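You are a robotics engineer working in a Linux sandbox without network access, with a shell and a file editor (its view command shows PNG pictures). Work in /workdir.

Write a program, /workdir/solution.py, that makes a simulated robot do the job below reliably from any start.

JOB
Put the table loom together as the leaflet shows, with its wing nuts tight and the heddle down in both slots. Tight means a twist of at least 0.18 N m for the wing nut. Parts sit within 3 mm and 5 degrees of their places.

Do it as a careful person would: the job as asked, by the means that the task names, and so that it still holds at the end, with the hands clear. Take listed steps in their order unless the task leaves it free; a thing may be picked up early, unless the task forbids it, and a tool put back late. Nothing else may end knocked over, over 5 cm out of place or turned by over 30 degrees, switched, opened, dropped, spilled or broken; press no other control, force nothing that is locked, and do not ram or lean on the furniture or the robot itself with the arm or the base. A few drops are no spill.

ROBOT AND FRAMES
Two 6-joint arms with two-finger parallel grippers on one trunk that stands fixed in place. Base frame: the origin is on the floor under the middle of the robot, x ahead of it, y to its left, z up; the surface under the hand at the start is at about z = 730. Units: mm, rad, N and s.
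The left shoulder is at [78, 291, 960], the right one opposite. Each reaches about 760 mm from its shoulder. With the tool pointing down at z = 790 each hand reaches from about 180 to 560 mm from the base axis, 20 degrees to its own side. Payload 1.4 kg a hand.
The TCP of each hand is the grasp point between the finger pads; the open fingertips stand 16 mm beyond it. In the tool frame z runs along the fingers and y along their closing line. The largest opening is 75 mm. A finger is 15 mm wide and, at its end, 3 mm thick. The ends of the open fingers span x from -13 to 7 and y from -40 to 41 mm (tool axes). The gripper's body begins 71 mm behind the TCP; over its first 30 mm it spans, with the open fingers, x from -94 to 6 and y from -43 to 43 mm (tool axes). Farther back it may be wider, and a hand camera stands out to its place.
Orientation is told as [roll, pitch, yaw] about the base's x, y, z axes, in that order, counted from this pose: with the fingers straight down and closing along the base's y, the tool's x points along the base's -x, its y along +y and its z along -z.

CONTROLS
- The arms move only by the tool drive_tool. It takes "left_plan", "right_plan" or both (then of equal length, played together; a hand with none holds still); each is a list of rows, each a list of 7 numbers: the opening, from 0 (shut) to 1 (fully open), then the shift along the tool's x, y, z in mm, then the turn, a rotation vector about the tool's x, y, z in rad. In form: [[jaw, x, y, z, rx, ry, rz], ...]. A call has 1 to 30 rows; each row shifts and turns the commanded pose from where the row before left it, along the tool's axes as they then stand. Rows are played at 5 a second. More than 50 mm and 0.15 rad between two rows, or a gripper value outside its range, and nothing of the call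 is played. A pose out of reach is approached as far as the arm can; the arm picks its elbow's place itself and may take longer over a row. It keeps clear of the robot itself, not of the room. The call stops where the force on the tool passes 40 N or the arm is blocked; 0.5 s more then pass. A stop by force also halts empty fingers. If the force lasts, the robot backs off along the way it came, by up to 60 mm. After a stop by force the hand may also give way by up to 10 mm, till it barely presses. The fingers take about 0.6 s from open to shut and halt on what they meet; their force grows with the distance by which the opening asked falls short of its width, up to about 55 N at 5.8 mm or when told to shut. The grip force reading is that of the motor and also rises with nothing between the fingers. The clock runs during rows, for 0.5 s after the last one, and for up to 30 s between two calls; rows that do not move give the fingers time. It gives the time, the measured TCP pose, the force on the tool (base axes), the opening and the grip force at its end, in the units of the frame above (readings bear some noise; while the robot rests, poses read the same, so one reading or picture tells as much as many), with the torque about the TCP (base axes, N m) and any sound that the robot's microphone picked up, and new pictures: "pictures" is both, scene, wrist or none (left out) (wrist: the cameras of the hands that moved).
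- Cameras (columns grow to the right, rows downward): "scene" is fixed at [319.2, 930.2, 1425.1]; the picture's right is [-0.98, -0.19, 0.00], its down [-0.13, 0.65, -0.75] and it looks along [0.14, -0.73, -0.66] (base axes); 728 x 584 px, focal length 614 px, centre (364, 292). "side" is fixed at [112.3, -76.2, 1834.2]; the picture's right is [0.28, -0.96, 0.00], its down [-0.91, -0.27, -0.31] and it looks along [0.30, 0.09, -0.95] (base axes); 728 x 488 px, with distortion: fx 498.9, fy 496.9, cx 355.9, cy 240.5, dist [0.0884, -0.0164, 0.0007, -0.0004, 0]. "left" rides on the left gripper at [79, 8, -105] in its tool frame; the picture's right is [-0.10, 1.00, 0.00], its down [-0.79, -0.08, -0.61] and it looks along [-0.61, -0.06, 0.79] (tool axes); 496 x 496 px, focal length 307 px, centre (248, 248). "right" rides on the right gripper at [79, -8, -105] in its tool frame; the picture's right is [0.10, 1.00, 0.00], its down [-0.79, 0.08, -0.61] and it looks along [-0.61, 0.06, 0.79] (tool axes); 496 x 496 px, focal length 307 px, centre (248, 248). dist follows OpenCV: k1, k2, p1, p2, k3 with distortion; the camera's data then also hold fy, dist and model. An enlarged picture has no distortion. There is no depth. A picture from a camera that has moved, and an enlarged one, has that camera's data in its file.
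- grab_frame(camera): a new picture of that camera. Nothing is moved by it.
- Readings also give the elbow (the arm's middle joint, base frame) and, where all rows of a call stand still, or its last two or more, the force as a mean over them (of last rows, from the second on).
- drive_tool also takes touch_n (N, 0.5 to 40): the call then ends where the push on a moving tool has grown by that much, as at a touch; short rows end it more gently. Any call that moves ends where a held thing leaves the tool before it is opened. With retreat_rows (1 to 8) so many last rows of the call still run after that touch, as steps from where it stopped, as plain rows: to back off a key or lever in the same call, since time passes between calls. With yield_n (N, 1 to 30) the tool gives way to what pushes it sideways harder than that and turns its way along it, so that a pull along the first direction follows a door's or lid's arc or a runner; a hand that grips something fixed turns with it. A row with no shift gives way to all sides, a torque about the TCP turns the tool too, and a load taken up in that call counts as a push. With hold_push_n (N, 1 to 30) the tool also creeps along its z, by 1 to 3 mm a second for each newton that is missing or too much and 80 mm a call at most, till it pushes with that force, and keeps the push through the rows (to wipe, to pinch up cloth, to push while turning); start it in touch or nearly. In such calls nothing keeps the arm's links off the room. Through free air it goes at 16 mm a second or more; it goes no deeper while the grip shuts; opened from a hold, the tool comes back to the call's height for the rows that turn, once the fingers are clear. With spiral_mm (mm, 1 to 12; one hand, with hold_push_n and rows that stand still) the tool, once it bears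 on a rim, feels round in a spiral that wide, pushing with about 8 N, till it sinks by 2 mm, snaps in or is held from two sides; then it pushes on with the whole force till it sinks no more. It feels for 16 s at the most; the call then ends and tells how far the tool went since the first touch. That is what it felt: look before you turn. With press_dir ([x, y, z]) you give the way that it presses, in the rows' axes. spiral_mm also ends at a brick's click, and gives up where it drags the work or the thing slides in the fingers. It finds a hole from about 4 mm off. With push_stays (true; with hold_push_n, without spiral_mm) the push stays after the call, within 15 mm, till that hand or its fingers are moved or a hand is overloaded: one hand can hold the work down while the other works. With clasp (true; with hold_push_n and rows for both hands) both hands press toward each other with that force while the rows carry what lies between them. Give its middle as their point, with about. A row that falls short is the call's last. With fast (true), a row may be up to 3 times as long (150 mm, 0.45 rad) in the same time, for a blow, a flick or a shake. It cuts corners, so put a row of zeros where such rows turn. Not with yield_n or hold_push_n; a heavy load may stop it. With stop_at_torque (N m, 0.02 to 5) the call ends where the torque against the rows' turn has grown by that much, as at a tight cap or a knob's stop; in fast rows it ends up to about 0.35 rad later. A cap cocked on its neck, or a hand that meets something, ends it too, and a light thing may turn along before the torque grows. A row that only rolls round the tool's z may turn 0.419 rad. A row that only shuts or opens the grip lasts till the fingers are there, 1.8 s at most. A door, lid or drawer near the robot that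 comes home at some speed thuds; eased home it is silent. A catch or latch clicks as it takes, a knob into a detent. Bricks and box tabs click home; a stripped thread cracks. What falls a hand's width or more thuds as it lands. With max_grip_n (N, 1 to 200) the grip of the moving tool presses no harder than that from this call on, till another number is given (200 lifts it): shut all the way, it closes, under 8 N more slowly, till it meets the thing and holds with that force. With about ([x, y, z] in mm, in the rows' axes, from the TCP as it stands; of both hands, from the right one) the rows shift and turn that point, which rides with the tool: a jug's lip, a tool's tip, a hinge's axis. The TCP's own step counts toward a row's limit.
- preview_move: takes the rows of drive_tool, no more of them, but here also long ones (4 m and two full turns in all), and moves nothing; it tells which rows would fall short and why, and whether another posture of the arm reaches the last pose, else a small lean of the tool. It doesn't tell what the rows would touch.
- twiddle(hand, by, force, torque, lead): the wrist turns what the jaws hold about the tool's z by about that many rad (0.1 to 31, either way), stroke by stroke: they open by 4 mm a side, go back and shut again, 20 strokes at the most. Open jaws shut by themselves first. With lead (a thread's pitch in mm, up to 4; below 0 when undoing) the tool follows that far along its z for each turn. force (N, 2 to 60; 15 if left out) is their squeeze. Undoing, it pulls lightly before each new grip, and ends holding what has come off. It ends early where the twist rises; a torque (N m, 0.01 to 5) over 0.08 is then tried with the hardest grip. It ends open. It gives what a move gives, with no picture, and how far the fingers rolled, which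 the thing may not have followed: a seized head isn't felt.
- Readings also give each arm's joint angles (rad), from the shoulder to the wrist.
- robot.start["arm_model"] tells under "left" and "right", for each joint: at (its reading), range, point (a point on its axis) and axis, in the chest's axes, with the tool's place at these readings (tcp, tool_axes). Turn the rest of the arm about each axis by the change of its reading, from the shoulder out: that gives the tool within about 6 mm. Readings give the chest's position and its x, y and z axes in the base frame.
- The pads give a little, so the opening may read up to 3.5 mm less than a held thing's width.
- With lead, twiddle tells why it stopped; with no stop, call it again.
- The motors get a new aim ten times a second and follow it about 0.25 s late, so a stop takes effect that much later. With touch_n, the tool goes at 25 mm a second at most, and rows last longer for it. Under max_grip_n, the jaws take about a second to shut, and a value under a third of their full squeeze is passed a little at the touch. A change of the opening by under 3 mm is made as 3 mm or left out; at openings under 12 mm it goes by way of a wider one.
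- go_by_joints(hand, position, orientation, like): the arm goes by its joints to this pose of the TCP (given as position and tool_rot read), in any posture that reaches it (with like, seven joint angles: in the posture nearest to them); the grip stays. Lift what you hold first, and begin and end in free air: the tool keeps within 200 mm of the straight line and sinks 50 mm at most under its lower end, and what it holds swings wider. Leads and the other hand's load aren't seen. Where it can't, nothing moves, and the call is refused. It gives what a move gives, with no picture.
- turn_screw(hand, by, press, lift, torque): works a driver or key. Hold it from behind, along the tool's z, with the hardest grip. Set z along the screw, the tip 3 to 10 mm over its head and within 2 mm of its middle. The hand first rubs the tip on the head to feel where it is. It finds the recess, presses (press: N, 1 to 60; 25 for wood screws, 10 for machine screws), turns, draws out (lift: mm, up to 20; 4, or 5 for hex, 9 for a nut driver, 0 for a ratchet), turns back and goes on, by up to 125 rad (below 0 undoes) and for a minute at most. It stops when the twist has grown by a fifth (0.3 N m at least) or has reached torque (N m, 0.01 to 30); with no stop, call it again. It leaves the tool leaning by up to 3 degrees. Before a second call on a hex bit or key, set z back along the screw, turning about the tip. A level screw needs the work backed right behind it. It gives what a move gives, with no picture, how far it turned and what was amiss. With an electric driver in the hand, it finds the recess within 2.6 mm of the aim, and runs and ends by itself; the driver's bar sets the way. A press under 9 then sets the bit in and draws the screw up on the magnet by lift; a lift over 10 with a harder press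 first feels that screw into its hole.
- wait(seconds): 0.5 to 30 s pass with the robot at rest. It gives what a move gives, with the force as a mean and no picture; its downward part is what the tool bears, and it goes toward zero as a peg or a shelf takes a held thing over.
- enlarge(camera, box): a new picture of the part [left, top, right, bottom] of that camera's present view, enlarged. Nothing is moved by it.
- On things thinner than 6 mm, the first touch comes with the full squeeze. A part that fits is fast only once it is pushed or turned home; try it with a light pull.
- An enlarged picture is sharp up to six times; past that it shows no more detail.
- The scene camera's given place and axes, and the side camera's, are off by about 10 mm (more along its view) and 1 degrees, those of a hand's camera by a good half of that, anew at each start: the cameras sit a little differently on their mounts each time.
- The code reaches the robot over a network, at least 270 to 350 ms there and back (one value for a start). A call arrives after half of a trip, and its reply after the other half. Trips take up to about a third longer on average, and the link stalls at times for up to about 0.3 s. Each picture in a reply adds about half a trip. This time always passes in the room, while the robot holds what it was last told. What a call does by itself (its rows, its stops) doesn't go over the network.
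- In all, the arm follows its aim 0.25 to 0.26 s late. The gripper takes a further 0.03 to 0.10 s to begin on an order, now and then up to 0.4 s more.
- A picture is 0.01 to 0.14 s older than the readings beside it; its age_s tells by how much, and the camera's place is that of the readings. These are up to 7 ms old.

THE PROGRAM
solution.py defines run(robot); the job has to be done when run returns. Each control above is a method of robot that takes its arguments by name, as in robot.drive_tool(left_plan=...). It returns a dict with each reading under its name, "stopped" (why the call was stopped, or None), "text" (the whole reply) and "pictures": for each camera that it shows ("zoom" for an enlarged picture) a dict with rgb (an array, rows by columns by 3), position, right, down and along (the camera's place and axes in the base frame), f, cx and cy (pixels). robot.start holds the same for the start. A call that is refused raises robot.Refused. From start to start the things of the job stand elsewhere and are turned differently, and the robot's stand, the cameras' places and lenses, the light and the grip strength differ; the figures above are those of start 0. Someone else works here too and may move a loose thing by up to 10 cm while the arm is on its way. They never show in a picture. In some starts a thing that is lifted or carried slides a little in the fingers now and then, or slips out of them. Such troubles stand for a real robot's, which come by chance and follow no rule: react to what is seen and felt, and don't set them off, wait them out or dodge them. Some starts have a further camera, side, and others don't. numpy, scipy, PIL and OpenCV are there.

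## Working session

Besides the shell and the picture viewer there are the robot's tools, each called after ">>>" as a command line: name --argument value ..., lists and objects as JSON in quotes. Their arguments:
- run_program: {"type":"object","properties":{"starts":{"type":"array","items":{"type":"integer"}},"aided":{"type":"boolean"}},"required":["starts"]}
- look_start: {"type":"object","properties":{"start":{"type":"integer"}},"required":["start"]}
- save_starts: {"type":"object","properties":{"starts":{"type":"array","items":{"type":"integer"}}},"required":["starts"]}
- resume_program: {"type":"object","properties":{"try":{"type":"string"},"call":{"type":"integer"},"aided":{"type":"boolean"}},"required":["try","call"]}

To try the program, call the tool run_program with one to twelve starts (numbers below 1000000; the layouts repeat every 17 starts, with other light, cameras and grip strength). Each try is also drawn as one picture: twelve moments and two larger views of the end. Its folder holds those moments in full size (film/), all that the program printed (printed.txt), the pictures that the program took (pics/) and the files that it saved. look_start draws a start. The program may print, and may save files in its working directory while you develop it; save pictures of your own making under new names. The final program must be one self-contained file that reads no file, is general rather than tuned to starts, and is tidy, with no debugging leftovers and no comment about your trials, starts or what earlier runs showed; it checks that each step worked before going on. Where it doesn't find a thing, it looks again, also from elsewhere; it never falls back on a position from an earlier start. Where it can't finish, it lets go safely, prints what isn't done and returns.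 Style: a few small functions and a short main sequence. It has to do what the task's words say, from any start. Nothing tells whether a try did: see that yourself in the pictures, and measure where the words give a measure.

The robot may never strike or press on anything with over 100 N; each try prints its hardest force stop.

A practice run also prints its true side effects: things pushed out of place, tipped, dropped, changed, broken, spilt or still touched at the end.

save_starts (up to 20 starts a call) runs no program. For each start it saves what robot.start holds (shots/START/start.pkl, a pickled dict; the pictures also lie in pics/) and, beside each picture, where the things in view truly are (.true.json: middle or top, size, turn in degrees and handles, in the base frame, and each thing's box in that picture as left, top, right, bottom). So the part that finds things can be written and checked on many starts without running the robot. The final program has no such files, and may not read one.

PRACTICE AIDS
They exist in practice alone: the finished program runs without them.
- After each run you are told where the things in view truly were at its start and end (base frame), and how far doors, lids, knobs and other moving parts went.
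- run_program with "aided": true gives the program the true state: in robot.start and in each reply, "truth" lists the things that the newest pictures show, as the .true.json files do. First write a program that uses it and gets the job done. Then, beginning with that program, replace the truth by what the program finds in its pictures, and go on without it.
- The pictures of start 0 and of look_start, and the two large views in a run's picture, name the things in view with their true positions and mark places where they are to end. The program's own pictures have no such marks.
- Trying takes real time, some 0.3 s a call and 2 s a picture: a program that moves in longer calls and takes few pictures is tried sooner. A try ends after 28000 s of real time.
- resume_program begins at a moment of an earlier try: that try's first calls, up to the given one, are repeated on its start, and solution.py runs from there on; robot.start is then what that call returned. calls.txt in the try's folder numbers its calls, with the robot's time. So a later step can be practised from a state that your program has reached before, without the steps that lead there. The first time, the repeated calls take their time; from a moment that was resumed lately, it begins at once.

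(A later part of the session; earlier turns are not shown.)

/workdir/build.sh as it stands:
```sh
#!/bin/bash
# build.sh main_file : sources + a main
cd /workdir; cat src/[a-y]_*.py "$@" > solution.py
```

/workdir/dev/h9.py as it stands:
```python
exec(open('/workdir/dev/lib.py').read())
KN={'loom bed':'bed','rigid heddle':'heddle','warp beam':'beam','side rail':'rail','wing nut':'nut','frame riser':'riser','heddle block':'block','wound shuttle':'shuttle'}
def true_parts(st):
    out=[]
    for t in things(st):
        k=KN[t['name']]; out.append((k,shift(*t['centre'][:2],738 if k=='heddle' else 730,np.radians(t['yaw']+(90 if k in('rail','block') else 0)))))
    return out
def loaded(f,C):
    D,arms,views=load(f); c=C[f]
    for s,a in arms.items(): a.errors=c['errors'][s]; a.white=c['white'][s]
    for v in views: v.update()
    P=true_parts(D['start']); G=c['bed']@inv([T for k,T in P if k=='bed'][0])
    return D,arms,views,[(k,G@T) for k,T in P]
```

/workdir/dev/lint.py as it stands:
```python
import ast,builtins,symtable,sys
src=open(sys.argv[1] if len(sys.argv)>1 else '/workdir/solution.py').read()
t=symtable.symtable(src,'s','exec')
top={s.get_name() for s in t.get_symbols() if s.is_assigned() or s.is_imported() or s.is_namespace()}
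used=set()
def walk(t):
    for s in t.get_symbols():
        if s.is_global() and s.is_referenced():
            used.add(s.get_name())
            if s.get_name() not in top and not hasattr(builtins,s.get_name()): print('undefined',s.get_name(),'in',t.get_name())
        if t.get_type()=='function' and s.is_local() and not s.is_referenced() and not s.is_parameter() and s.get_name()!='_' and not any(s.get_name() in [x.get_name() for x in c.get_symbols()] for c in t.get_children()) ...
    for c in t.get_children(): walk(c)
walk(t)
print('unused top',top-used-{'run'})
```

```bash
cd /workdir; cat src/k_nuts.py src/l_far.py src/m_main.py src/a_debug.py
```

```text
# ---------------------------------------------------------------- tightening

FORK, WIDE, HALF_TURN = 19.0, 48.0, PI + 0.15
FORK_SLANTS = [(0, 0), (0.12, 0), (0.24, 0), (0, -0.1), (0.2, 0.1), (0, -0.2), (0.2, 0.2), (0.1, -0.28)]  # tilt and lean
TIGHT, FIRM = 0.26, 0.33  # N m beyond the wrist's own friction: the least that counts, and what is aimed at


class Fork:
    """A way to swing a hand half a turn about a nut, with a fingertip on each side of its hub."""

    def __init__(self, arm, nut, tilt, lean):
        out = nut - arm.chain.foot
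        heading = np.arctan2(out[1], out[0])
        self.arm, self.nut, self.tilt, self.idle = arm, nut, tilt, [0.08] * 3
        self.lean = rot(lean * np.array([np.sin(heading), -np.cos(heading), 0] if lean > 0 else [0, -1, 0]))
        self.first, self.last = heading + HALF_TURN / 2, heading - HALF_TURN / 2
        self.slack = min(ease(arm, self.pose(h, 11), 0) for h in np.linspace(self.first, self.last, 9))

    def pose(self, heading, rise, turn=0.0):
        return shift(*self.nut + (0, 0, rise), turn) @ frame(R=self.lean) @ tool_pose((0, 0, 0), heading, self.tilt) @ PINCH

    def swing(self, end, gap, **options):
        """Sets the fingers to a gap and turns them to a heading; wide ones keep higher. True if not stopped."""
        arm, middle = self.arm, (self.first + self.last) / 2
        start = middle + wrap(yaw_of(frame(R=self.lean.T) @ arm.pose(arm.goal) @ frame(R=DOWN)) - middle)
        arm.jaw, rise = gap / 75, 12 if gap == FORK else 21
        path = [arm.joints(self.pose(h, rise)) for h in np.linspace(start, end, int(abs(end - start) / 0.22) + 2)]
        return arm.follow(path, swing=0.27, fast=True, **options)

    def spin(self, wings):
        """Runs the nut down by up to half a turn. Tells how much speaks for its being snug, from 0 to 1."""
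        lag = wrap(wings - self.first, PI)
        if abs(lag) > 0.7:
            self.swing(self.first - (-0.2 - lag) % PI, WIDE)
        if not self.swing(self.last, FORK, stop_at_torque=0.2):
            return 1.0 if "torque" in str(self.arm.reply["stopped"]) else 0.65
        self.idle.append(self.arm.reply[self.arm.side + "_wrist_torque"][2])
        return float(self.torque() > 0.13)

    def wrench(self, wings):
        """Pinches the nut across its wing tips and turns it in small steps until it is firm. Gives the torque."""
        arm, start = self.arm, self.last + 0.35 + (wings + PI / 2 - self.last - 0.35) % PI
        self.swing(start, WIDE)
        arm.move(self.pose(start - 0.3, 9.5, 0.3), step=4)
        arm.grip(0)
        span, peak = arm.gap, 0.0
        for turn in np.linspace(0.15, -0.45, 5):
            arm.move(self.pose(start - 0.3, 9.5, turn))
            note("  step", turn, self.torque(), arm.gap, arm.miss(), arm.reply[arm.side + "_force"])  #dbg
            peak = max(peak, self.torque() * (arm.gap > 25))
            if peak > FIRM or arm.gap < span - 0.5:
                break
        return peak

    def torque(self):
        return self.arm.reply[self.arm.side + "_wrist_torque"][2] - np.median(self.idle)


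def best_fork(bench, nut):
    """The most upright fork with ample slack, or else the one with the most."""
    forks = []
    for (tilt, lean), arm in product(FORK_SLANTS, sorted(bench.arms, key=lambda arm: distance(arm, frame(nut)))):
        fork = Fork(arm, nut, tilt, lean)
        forks.append((fork.slack - bench.doubt(arm, fork.pose(fork.first, 0)) / 30, fork))
        if forks[-1][0] > 0.14:
            break
    return max(forks, key=lambda r: r[0])[1]


def see_nut(bench, view, nut):
    """Measures a nut on its bolt. Gives its pose as the view shows it, or None if it is not seen there."""
    bed = bench.locate([view])
    T, quality, _ = max((fit([view], nut.shape, X, (0.4, 0.4, 2, 0.001, 0.001, 0.3), reaches=(4, 3, 2, 1.5))
                         for X in bed @ nut.seat @ turns(16)[:8]), key=lambda r: r[1])
    show(view, [(nut.shape, T), (bench.loom, bed)], [(nut.shape, T, 0.0)]); record("nut", bench, [view], seat=nut.seat, result=T, quality=quality)  #dbg
    note("nut", quality, (inv(bed) @ T)[2, 3] - 68, 57.3 * yaw_of(T), view.arm.robot.near(T, "nut"))  #dbg
    if quality > 0.33:
        nut.seat = shift(*nut.seat[:2, 3], np.clip((inv(bed) @ T)[2, 3], 68, 74), yaw_of(inv(bed) @ T))
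        return bed @ nut.seat


def tighten(bench, nut):
    """Runs a nut down with the fingers as a fork around its wings, then wrenches it until the wrist feels it tight."""
    nut.tightenings += 1
    fork = best_fork(bench, apply(bench.bed.pose, (*nut.seat[:2, 3], 68)))
    arm, snug, torques = fork.arm, 0.0, [0.0]
    note("TIGHTEN", arm.side, fork.tilt, np.arccos(fork.lean[2, 2]), fork.slack, "call", arm.robot.n)  #dbg
    arm.jaw = WIDE / 75
    bench.travel(arm, reachable(arm, raised(fork.pose(fork.first, 21), 35)))
    for step in range(40):
        seen = see_nut(bench, look(arm), nut)
        if seen is None or max(torques) > FIRM or sum(t > TIGHT for t in torques) > 1 or len(torques) > 5:
            break
        fork.nut, height = seen[:3, 3], nut.seat[2, 3] - 68
        if step == 0:
            stroke(arm, fork.pose(fork.first, 33), 12)
        elif snug >= 1:
            torques.append(fork.wrench(yaw_of(seen)))
            snug = float(torques[-1] > 0.1)
        else:
            snug += fork.spin(yaw_of(seen)) * (height < 2.5) + 0.35 * (height < 0.5)
        note(" turn", snug, arm.miss(), "T", fork.torque(), arm.gap, "t", time.time() % 10000, "call", arm.robot.n)  #dbg
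        fork.swing(fork.first, WIDE)
        arm.trim()
    nut.tight = max(torques) > TIGHT and nut.seat[2, 3] < 70.5
    if not nut.tight:
        bench.mishaps.append((arm, arm.pose()))
    arm.move(reachable(arm, raised(arm.pose(), 40)), step=10)
    if seen is None and all(see_nut(bench, view, nut) is None for view in glances(bench, arm, nut)):
        bench.lose(nut)


# ---------------------------------------------------------------- what lies too far

def rake(bench, part):
    """Draws a part that no grasp reaches nearer, with the flat of the shut fingers laid on its top."""
    def laid(hold):
        return frame(part.pose[:3, 3] + (0, 0, part.shape.skin[:, 2].max() + 8.5)) @ hold

    def worth(hold):
        return min(100 * arm.slack(laid(hold)), room(laid(hold), 0, bench.things(part)) - 3)

    arm = min(bench.arms, key=lambda a: distance(a, part.pose))
    heading = np.arctan2(*(part.pose[:3, 3] - arm.chain.foot)[1::-1])
    hold = max((tool_pose((0, 0, 0), heading + 0.3 * side, tilt) @ shift(yaw=-side * PI / 2) @ shift(8, 0, 5)
                for tilt, side in product(np.arange(0.9, 1.3, 0.025), SIDES)), key=worth)
    count_move(part)
    if worth(hold) < -5:
        raise Trouble(f"the {part.kind} is out of reach")
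    note("RAKE", part.kind, arm.side, distance(arm, part.pose), hold[:3, 2], hold[:3, 3], arm.slack(laid(hold)), worth(hold), "call", arm.robot.n)  #dbg
    bench.travel(arm, reachable(arm, raised(laid(hold), 50)))
    arm.grip(0)
    inspect(bench, arm, part)
    stroke(arm, reachable(arm, raised(laid(hold), 28)), 8)
    inspect(bench, arm, part)
    X = frame(np.clip(arm.miss(), -9, 9)) @ laid(hold)
    note("lag", arm.miss())  #dbg
    stroke(arm, X, 5)
    note("laid", (arm.pose() - laid(hold))[:3, 3], "F", arm.reply[arm.side + "_force"]); show(look(arm), [(part.shape, part.pose)])  #dbg
    arm.move(shift(-75 * np.cos(heading), -75 * np.sin(heading), -5) @ X, step=3)
    note("drawn", (arm.pose() - laid(hold))[:3, 3], "F", arm.reply[arm.side + "_force"]); show(look(arm), [(part.shape, part.pose)])  #dbg
    part.pose = flat(frame((arm.pose() - laid(hold))[:3, 3]) @ part.pose)
    arm.move(raised(arm.pose(), 40), step=6)
    note("TRUE", arm.robot.all())  #dbg
    inspect(bench, arm, part)
    part.pose = flat(part.pose)


def within_reach(bench, bed, slack):
    """Whether, with the bed at that pose, the long parts can be put in and the nuts turned."""
    places = [(kind, bed @ seat) for kind in ("beam", "rail", "shuttle") for seat in SEATS[kind][0]]
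    return (all(any(service(arm, *place) > slack for arm in bench.arms) for place in places)
            and all(best_fork(bench, apply(bed, (*at, 68))).slack > slack for at in BOLTS))


def tow(bench, at, way):
    """Hooks a finger behind a bolt and tows the bed that way."""
    def hook(heading, tilt):
        return tool_pose(apply(bench.bed.pose, (*at, 42)), np.arctan2(way[1], way[0]) + heading, tilt) @ shift(5)

    def worth(arm, *how):
        return min(ease(arm, frame(t * way) @ hook(*how), 0) for t in (0, 1.5)) + min(0, room(hook(*how), 12, things) - 8)

    things = bench.things(bench.bed)
    arm, *how = max(product(bench.arms, (PI / 2, -PI / 2), (0, 0.2, -0.2)), key=lambda w: worth(*w))
    note("TOW", at, way, arm.side, how, worth(arm, *how), "call", arm.robot.n)  #dbg
    arm.jaw = 40 / 75
    bench.travel(arm, reachable(arm, raised(hook(*how), 70)))
    bench.locate([look(arm)])
    stroke(arm, raised(hook(*how), 20), 20)
    arm.grip(12)
    goal, aim = frame(way) @ hook(*how), np.zeros(3)
    for _ in range(4):
        arm.move(frame(aim) @ goal, step=5)
        note("towed", (goal - arm.pose())[:3, 3], "F", arm.reply[arm.side + "_force"])  #dbg
        aim = np.clip(aim + 0.8 * (goal - arm.pose())[:3, 3], -40, 40)
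    let_go(bench, arm, 40)
    bench.set_bed(frame(way / 2) @ bench.bed.pose)
    arm.jaw = 1.0
    views = bench.circle_bed(arm, [(400, 0, 0)])
    bench.set_bed(fit(views, SHAPES["bed top"], bench.bed.pose, (20, 20, 1, 0.004, 0.004, 0.2), None, (), (30, 30, 24, 18, 12, 8), "pale")[0])
    bench.locate(views)
    note("bed now", bench.bed.pose[:2, 3], 57.3 * yaw_of(bench.bed.pose)); show(views[0], [(bench.loom, bench.bed.pose)])  #dbg


def bring_bed(bench):
    """If need be, tows the bed until a hand can swing about each of its bolts."""
    def sweep(goal):
        return [(bench.bed.shape, between(start, goal, t) @ shift(yaw=yaw)) for t, yaw in ((0.5, 0.1), (0.5, -0.1), (1, 0))]

    def in_way(goal):
        return [p for p in bench.loose() if any(clearance(*s, p.shape, p.pose) < 12 for s in sweep(goal))]

    start = bench.bed.pose
    if bench.seated() or within_reach(bench, start, 0.07):
        return
    shifts = sorted(product(range(-120, 50, 10), range(-100, 101, 20)), key=norm)
    goals = list(islice((T for T in (shift(*s) @ start for s in shifts) if within_reach(bench, T, 0.13)), 8))
    if not goals:
        raise Trouble("the bed's bolts are out of reach")
    goal = min(goals, key=lambda T: norm((T - start)[:2, 3]) + sum(p.shape.radius for p in in_way(T)))
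    note("bed goal", goal[:2, 3], [p.kind for p in in_way(goal)])  #dbg
    for part in in_way(goal):
        relay(bench, part, SEATS[part.kind][0][0], sweep(goal))
    for _ in range(8):
        ways = [apply(goal, (*at, 0)) - apply(bench.bed.pose, (*at, 0)) for at in BOLTS]
        at, way = max(zip(BOLTS, ways), key=lambda w: norm(w[1]) + w[1] @ bench.bed.pose[:3, :2] @ w[0] / 135)
        tow(bench, at, way * min(1, 40 / norm(way)))
        if within_reach(bench, bench.bed.pose, 0.08):
            return
    raise Trouble("the bed does not come near enough")


def clear_around(bench):
    """Moves away the nuts and blocks that the finished frame would wall in."""
    walls = [(SHAPES[kind], bench.bed.pose @ seat) for kind in ("rail", "beam", "nut") for seat in SEATS[kind][0]]
    for part in bench.loose("nut", "block"):
        if not bench.seated() and norm((part.pose - bench.bed.pose)[:2, 3]) < 250:
            if not any(take.has_room(bench, take.source, walls) for take in takes(bench, part, part.pose)):
                relay(bench, part, SEATS[part.kind][0][0], [(bench.bed.shape, shift(-40) @ bench.bed.pose)])


# ---------------------------------------------------------------- the job

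def open_seats(bench, kind):
    return [s for s in SEATS[kind][0] if all(norm((s - p.seat)[:2, 3]) > 5 for p in bench.seated(kind))]


def install(bench, kind):
    """Brings one more part of a kind to its seat, or else nearer to it."""
    parts, seats = bench.loose(kind), open_seats(bench, kind)
    if not parts:
        raise Trouble(f"a {kind} is not found")
    plans = [[None if part.fallen else direct_plan(bench, part, part.pose, seat) for seat in seats] for part in parts]
    costs = np.array([[plan.cost if plan else 7 + norm((part.pose - bench.bed.pose @ seat)[:2, 3]) / 500
                       for seat, plan in zip(seats, row)] for part, row in zip(parts, plans)])
    i, j = min(zip(*linear_sum_assignment(costs)), key=lambda ij: costs[ij])
    if plans[i][j]:
        fit_in(bench, plans[i][j])
    else:
        relay(bench, parts[i], seats[j])


def assemble(bench):
    """Takes the leaflet's steps that are still open, in their order."""
    bring_bed(bench)
    clear_around(bench)
    for kind in SEATS:
        while True:
            slack_nuts = [nut for nut in bench.seated("nut") if not nut.tight and nut.tightenings < 3]
            if slack_nuts:
                tighten(bench, slack_nuts[0])
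            elif open_seats(bench, kind):
                install(bench, kind)
            else:
                break
            save(bench, f"bench{bench.arms[0].robot.n}.pkl")  #dbg


def release(bench):
    """Frees the hand after a mishap: what it still holds goes back to where it lay, or onto bare table."""
    arm, plan = bench.busy, bench.carried
    if arm is None:
        return
    bench.mishaps.append((arm, arm.pose()))
    if plan and plan.part.seat is None and arm.gap > 1.5:
        spots = free_spots(bench, plan.part) if abs(plan.source[2, 3] - TABLE) > 15 or plan.part.kind == "heddle" else []
        with suppress(Trouble):
            put_down(bench, next(drop_spots(bench, plan, spots, arm), plan.source))
    with suppress(Trouble):
        if bench.carried:
            let_go(bench, arm, arm.gap + 15)


def report(bench):
    missing = [f"{len(open_seats(bench, kind))} x {kind}" for kind in SEATS if open_seats(bench, kind)]
    missing += ["tightening a nut" for nut in bench.seated("nut") if not nut.tight]
    print("Not done: " + ", ".join(missing) if missing else "The loom is put together.")


def run(robot):
    robot = Logged(robot)  #dbg
    bench = Bench(robot)
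    progress = []
    while len(progress) < 7 or max(progress[-7:]) > max(progress[:-7], default=0):  # seven fruitless attempts end it
        try:
            bench.explore(len(progress))
            save(bench, f"bench{bench.arms[0].robot.n}.pkl")  #dbg
            assemble(bench)
            break
        except Trouble as trouble:
            note("TROUBLE", trouble, "call", robot.n, robot.all())  #dbg
            print(f"Looking again: {trouble}.")
            release(bench)
            progress.append(sum(1 + part.tight for part in bench.seated()))
    for arm in bench.arms:
        with suppress(Trouble):
            bench.park(arm)
    report(bench)
    robot.grab_frame(camera="scene"); note("END", robot.all())  #dbg
import pickle, time  #dbg
np.set_printoptions(precision=2, suppress=True, linewidth=200)  #dbg
NOTES = []; QS = []  #dbg
def note(*a):  #dbg
    NOTES.append(' '.join(str(np.round(x, 2)) if isinstance(x, (float, np.floating)) else str(x) for x in a))  #dbg
    open('notes.txt', 'a').write(NOTES[-1] + '\n')  #dbg
DEG = np.array([1, 1, 1, 57.3, 57.3, 57.3]); SHOWN = [0]; SNAPS = [0]; GRASP = [np.eye(4)]  #dbg
def show(view, items, others=(), scale=1):  #dbg
    img = view.rgb.copy()  #dbg
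    for k, (shape, T) in enumerate(items):  #dbg
        i, w = outline(view, shape, T, [*(o for o in others if o[0] is not shape), *hand_of(view, shape)])  #dbg
        for u in view.project(apply(T, shape.points[i])): cv2.circle(img, tuple(np.rint(u * 8).astype(int)), 4, [(0, 255, 0), (255, 0, 255), (0, 255, 255)][k % 3], -1, cv2.LINE_AA, 3)  #dbg
    SHOWN[0] += 1; cv2.imwrite(f'show_{SHOWN[0]:03d}.jpg', img[..., ::-1], [1, 93]); note('  show', SHOWN[0])  #dbg
```

```bash
cd /workdir; for s in 1797 1795 1800 1788; do echo == $s; awk '/CASE block/{f=1} f{print} /RESULT block/{if(f)exit}' runs/047_start$s/notes.txt | grep -av "show\|TEXT" | cut -c1-200; done
```

```text
== 1797
CASE block [ 500. -500.] [array([ 500.97, -475.39])]
inspect block [ 3.91 -4.64  1.4 ] [ 4.14 -4.91  1.95] -38.96 0.2 0.11
rival fallen block [ 6.83 -7.02 -5.26] 66.63 0.66
TROUBLE the block has tipped over call 156
PLAN block right [ 508. -482.] [ 388. -472.  751.] 0.6 0.64 call 156 t 6702.81
inspect fallen block [-0.1  -0.07 -2.17] [-0.08 -0.15 -2.33] -0.08 0.76 0.64
inspect fallen block [-0.4  -0.46 -0.18] [-0.46 -0.68  0.04] -0.23 0.72 0.63
hover [ 0.31 -0.7   0.3 ] [ 0.72 -0.02  0.18] F [-0.9, 0.2, 0.7]
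inspect fallen block [-0.01 -0.07  0.03] [ 0.02  0.01 -0.22] -0.04 0.7 0.6
at grasp [ 0.27 -0.14 -0.23] [ 0.54  0.03 -0.12] F [-1.2, 0.1, 2.8]
gripped 49.3 50.0
lifted 49.3
   held 0.82 [ 0.23  0.56 -1.28 -0.47  1.04 -0.52] 49.3
down [ 8.44 -0.7  -3.56 -0.62 -2.78 -0.79] F [-2.1, 1.8, 6.7]
inspect block [-1.59  2.96 11.33] [-1.41  2.55 11.6 ] -0.7 0.13 0.1
rival fallen block [  5.24 -12.01  -1.82] 133.77 0.17
TROUBLE the block is not where it should be call 178
RESULT block block [' block[360, -507, 741] 35/90']
== 1795
CASE block [ 480. -180.] [array([ 466.11, -188.27])]
inspect block [-6.92  1.02 13.2 ] [-7.04  1.44 13.79] 12.21 0.28 0.25
rival fallen block [ 4.71  2.09 -2.95] -154.97 0.77
TROUBLE the block has tipped over call 129
PLAN block right [ 471. -186.] [ 348. -532.  751.] 1.53 1.53 call 129 t 6640.71
inspect fallen block [ 1.31  3.01 -2.59] [ 1.02  2.96 -2.24] 0.01 0.74 0.59
inspect fallen block [0.2  0.   0.06] [-0.09 -0.14  0.32] -0.12 0.69 0.59
hover [ 0.89 -0.64  0.25] [ 1.   -0.51 -0.04] F [-0.2, -0.7, 1.7]
inspect fallen block [ 0.72 -1.41  0.4 ] [ 0.56 -1.5   0.47] -0.19 0.68 0.6
at grasp [-0.19  0.26  0.83] [-0.02  1.02  0.15] F [-0.4, 0.3, 2.1]
gripped 49.4 50.0
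lifted 49.4
   held 0.76 [-0.39  0.12 -1.13  0.07  0.41 -0.51] 49.4
down [-0.71 -1.72  0.03 -0.2   0.07  0.58] F [-2.6, 3.7, 7.4]
inspect block [-0.74 -1.79  0.91] [-0.68 -1.62  1.08] -3.12 0.51 0.36
rival fallen block [ 2.39 -4.14 -7.49] 40.87 0.18
TRUE ['block[336, -546, 753] -139/4']
RESULT block block [' block[336, -546, 753] -139/4']
== 1800
CASE block [ 500. -420.] [array([ 463.61, -435.77])]
inspect block [24.99 -9.38  2.74] [24.87 -9.24  3.23] -4.16 0.18 0.1
rival fallen block [13.73 -5.1  -4.91] -141.96 0.63
TROUBLE the block has tipped over call 149
PLAN block right [ 477. -441.] [ 430. -296.  751.] 0.6 1.1 call 149 t 6682.14
inspect fallen block [-0.2  -0.34 -4.59] [-0.12 -0.37 -5.  ] 0.03 0.77 0.57
inspect fallen block [0.12 0.68 0.06] [ 0.24  0.64 -0.07] 0.05 0.76 0.59
hover [ 0.86  0.8  -0.2 ] [0.78 0.06 0.11] F [0.3, 0.4, 1.4]
inspect fallen block [-0.16  0.45 -0.42] [-0.14  0.44 -0.48] 0.12 0.68 0.6
at grasp [-1.1  -1.55  0.21] [ 0.23 -2.07  0.87] F [0.0, -0.5, 1.6]
gripped 49.2 50.0
lifted 49.2
   held 0.71 [-1.56  0.07 -0.4   0.31 -0.65 -0.12] 49.2
down [-4.58 -1.13 -2.19  0.32 -0.12  0.2 ] F [-1.7, 0.5, 1.6]
inspect block [-1.19 -1.92 -2.5 ] [-1.52 -2.2  -2.31] 2.92 0.76 0.74
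TRUE ['block[400, -304, 751] 26/0']
RESULT block block []
== 1788
CASE block [ 380. -320.] [array([ 367.05, -337.99])]
inspect block [-9.48  0.18 13.55] [-10.08   0.41  15.53] -62.43 0.23 0.18
rival fallen block [ 5.72  3.22 -4.73] -111.7 0.62
TROUBLE the block has tipped over call 148
PLAN block right [ 373. -335.] [ 408. -428.  751.] 0.6 0.6 call 148 t 6702.76
inspect fallen block [-1.02  0.57 -5.27] [-1.12  0.38 -5.76] -0.14 0.73 0.53
rival block [-1.31  5.92  3.85] 158.28 0.28
inspect fallen block [0.44 1.61 0.11] [0.27 1.5  0.05] 0.18 0.69 0.52
rival block [2.   5.94 2.76] 158.3 0.26
hover [0.8  1.58 0.1 ] [0.6  0.05 0.09] F [-0.4, 0.1, 1.9]
inspect fallen block [0.38 0.68 0.18] [0.46 0.86 0.36] 0.09 0.57 0.59
at grasp [ 1.65 -0.35  0.56] [ 1.02 -1.1   0.01] F [-0.8, 0.7, 1.9]
gripped 49.4 50.0
lifted 49.4
   held 0.74 [ 0.91 -0.03 -0.5  -0.42 -3.94 -0.43] 49.4
down [-4.44  1.77 -3.24 -0.16 -0.29 -0.29] F [-0.6, 0.5, 2.2]
inspect block [ 0.37 -1.58 -1.32] [ 0.07 -1.31 -1.09] 0.82 0.72 0.58
TRUE ['block[394, -416, 751] 134/0']
RESULT block block []
```

```bash
cd /workdir; ./build.sh dev/save.py; python dev/lint.py | grep -v "unused local"; time python dev/mock.py 1 10 2>&1 | tail -15
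```

```text
unused top {'restore', 'GRASP'}
The loom is put together.
1 calls 533 rows 4327 12 s
TROUBLE the nut is out of reach
Not done: 1 x nut, 2 x block, 1 x heddle
10 calls 420 rows 3454 16 s
real	0m29.009s
user	0m31.301s
sys	0m0.163s
```

```bash
cd /workdir; cat dev/mock.py; ls tmp/b*.pkl; mkdir -p tmp/chk && cp solution.py tmp/chk/now.py; cat tmp/src_046/[a-y]_*.py dev/save.py > solution.py; python dev/mock.py 10 2>&1 | tail -5; cp tmp/chk/now.py solution.py
```

```text
import os; os.environ.setdefault("PATCH","top - 8.3=>top - 20")
exec(open('/workdir/dev/h9.py').read()); exec(open('/workdir/dev/save.py').read())
import faulthandler; faulthandler.dump_traceback_later(int(os.environ.get("TL",500)),exit=True)
os.chdir('/workdir/tmp')
def save(*a): pass
def record(*a,**k): pass
def show(*a,**k): pass
def true_error(*a): pass
def note(*a):
    if a[0] in os.environ.get('V','').split(','): print(*a)
IMG=np.random.RandomState(0).randint(100,110,(496,496,3)).astype(np.uint8)
class View0(View):
    def __init__(s,arm,p):
        s.arm,s.q,s.gap=arm,arm.q,arm.gap; s.rgb,s.f=IMG,307; s.centre=np.array([248,248.]); s.size=np.array([496,496]); s.n=0; s.update()
View=View0
def search(views,shape,start,*a,**k): return start,0.8,0.0
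def fit(views,shape,start,spread,*a,**k):
    if shape is SHAPES['nut'] and spread[0]==0.4: return raised(start,-0.9),0.8,np.eye(6)
    return start,0.8,np.eye(6)
def match(kind,views,T,others=(),c=None): return T,0.8
class Mock:
    class Refused(Exception): pass
    n=0; rows=0
    def near(s,*a): return ''
    def all(s): return ""
    def setup(s,b): s.b=b; s.X={a.side:a.chain.fk(a.q) for a in b.arms}; s.q={a.side:a.q for a in b.arms}; s.gap={'left':75,'right':75}; s.tq=0; s.clock=0
    def reply(s):
        r=dict(stopped=None,text='',clock=s.clock)
        for k,X in s.X.items():
            X=s.b.arms[k=='right'].chain.fk(s.q[k])
            r[k+'_position']=X[:3,3]; r[k+'_tool_rot']=Rotation.from_matrix(X[:3,:3]@DOWN).as_euler('xyz'); r[k+'_finger_gap']=s.gap[k]; r[k+'_force']=[0,0,0]; r[k+'_wrist_torque']=[0,0,s.tq]
        return r
    def drive_tool(s,left_plan=None,right_plan=None,fast=False,**o):
        s.n+=1; side='left' if left_plan else 'right'; rows=left_plan or right_plan; assert 1<=len(rows)<=30; s.rows+=len(rows)
        arm=s.b.arms[side=='right']
        for r in rows:
            assert all(type(v) is float for v in r) and 0<=r[0]<=1
            if norm(r[1:4])>50*(1+2*fast) or norm(r[4:])>0.15*(1+2*fast): print('ROW TOO LONG',norm(r[1:4]),norm(r[4:]),[f.function for f in pyinspect.stack()[1:7]])
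            s.X[side]=s.X[side]@twist(np.array(r[1:])); q=arm.chain.ik(s.X[side]); s.q[side]=np.clip(s.q[side],q-0.9*Arm.FRICTION,q+0.9*Arm.FRICTION)
        q=arm.chain.ik(s.X[side])
        if arm.leeway(arm.pose(q))<-2: print('BODY',arm.leeway(arm.pose(q)),[f.function for f in pyinspect.stack()[1:7]])
        st=pyinspect.stack(0); fs=[f.function for f in st]; pl=next((f.frame.f_locals['plan'] for f in st if f.function=='pick'),s.b.carried)
        s.gap[side]=75*rows[-1][0] or (30 if 'wrench' in fs else 12.5 if pl is None else pl.grasp.settled.width)
        s.tq=s.tq+0.15 if 'wrench' in fs else 0
        return s.reply()
    def pic(s,side):
        C=s.b.arms[side=='right'].chain.fk(s.q[side])@s.b.arms[side=='right'].lens; s.n+=1
        return dict(position=C[:3,3],right=C[:3,0],down=C[:3,1],along=C[:3,2])
    def grab_frame(s,camera): return dict(pictures={camera:s.pic(camera)})
    def enlarge(s,camera,box):
        assert 0<=box[0]<box[2]<=496 and 0<=box[1]<box[3]<=496,box
        return dict(pictures={'zoom':s.pic(camera)})
for n in sys.argv[1:]:
    t0=time.time(); m=Mock(); b=restore(m,n if n.endswith('pkl') else f'b{n}.pkl'); m.setup(b)
    for a in b.arms: a.read(m.reply()); a.anchor()
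    try: assemble(b)
    except Trouble as t: print('TROUBLE',t); release(b)
    report(b); print(n,'calls',m.n,'rows',m.rows,round(time.time()-t0),'s',flush=True)
tmp/b0.pkl
tmp/b1.pkl
tmp/b10.pkl
tmp/b11.pkl
tmp/b13.pkl
tmp/b14.pkl
tmp/b16.pkl
tmp/b2.pkl
tmp/b5.pkl
tmp/b6.pkl
tmp/b8.pkl
tmp/b9.pkl
tmp/body.pkl
TROUBLE the nut is out of reach
Not done: 1 x nut, 2 x block, 1 x heddle
10 calls 420 rows 3454 16 s
```

```bash
cd /workdir; nproc; for d in runs/046_start*; do f=$(ls $d/bench*.pkl | sed 's/.*bench\([0-9]*\).pkl/\1/' | sort -n | head -1); echo /workdir/$d/bench$f.pkl; done > tmp/firsts.txt; time (cat tmp/firsts.txt | xargs -P 4 -n 1 python dev/mock.py 2>&1 | cut -c1-200)
```

```text
2
The loom is put together.
/workdir/runs/046_start1789/bench50.pkl calls 565 rows 4560 29 s
The loom is put together.
/workdir/runs/046_start1788/bench52.pkl calls 581 rows 4596 36 s
The loom is put together.
/workdir/runs/046_start1785/bench51.pkl calls 609 rows 4915 46 s
The loom is put together.
/workdir/runs/046_start1787/bench53.pkl calls 640 rows 5116 63 s
The loom is put together.
/workdir/runs/046_start1791/bench52.pkl calls 597 rows 4711 64 s
The loom is put together.
/workdir/runs/046_start1794/bench52.pkl calls 615 rows 5031 72 s
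The loom is put together.
/workdir/runs/046_start1790/bench52.pkl calls 637 rows 5030 90 s
The loom is put together.
/workdir/runs/046_start1795/bench51.pkl calls 610 rows 4954 65 s
The loom is put together.
/workdir/runs/046_start1797/bench53.pkl calls 627 rows 4824 60 s
The loom is put together.
/workdir/runs/046_start1800/bench52.pkl calls 581 rows 4640 49 s
The loom is put together.
/workdir/runs/046_start1801/bench53.pkl calls 584 rows 4922 44 s
The loom is put together.
/workdir/runs/046_start1798/bench51.pkl calls 744 rows 5560 70 s
real	3m13.772s
user	6m5.167s
sys	0m1.146s
```

```bash
cd /workdir; ./build.sh dev/save.py; cp -r src tmp/src_048; tail -5 solution.py | cut -c1-100
```

```text
def record(tag,bench,views,**k):
    arm=views[0].arm
    with open('records.pkl','ab') as f:
        pickle.dump(dict(tag=tag,views=[(v.n,v.gap) for v in views],side=arm.side,bed=bench.bed.pose
            truth=arm.robot.truth,force=arm.reply[arm.side+'_force'],call=arm.robot.n,shown=SHOWN[0]
```

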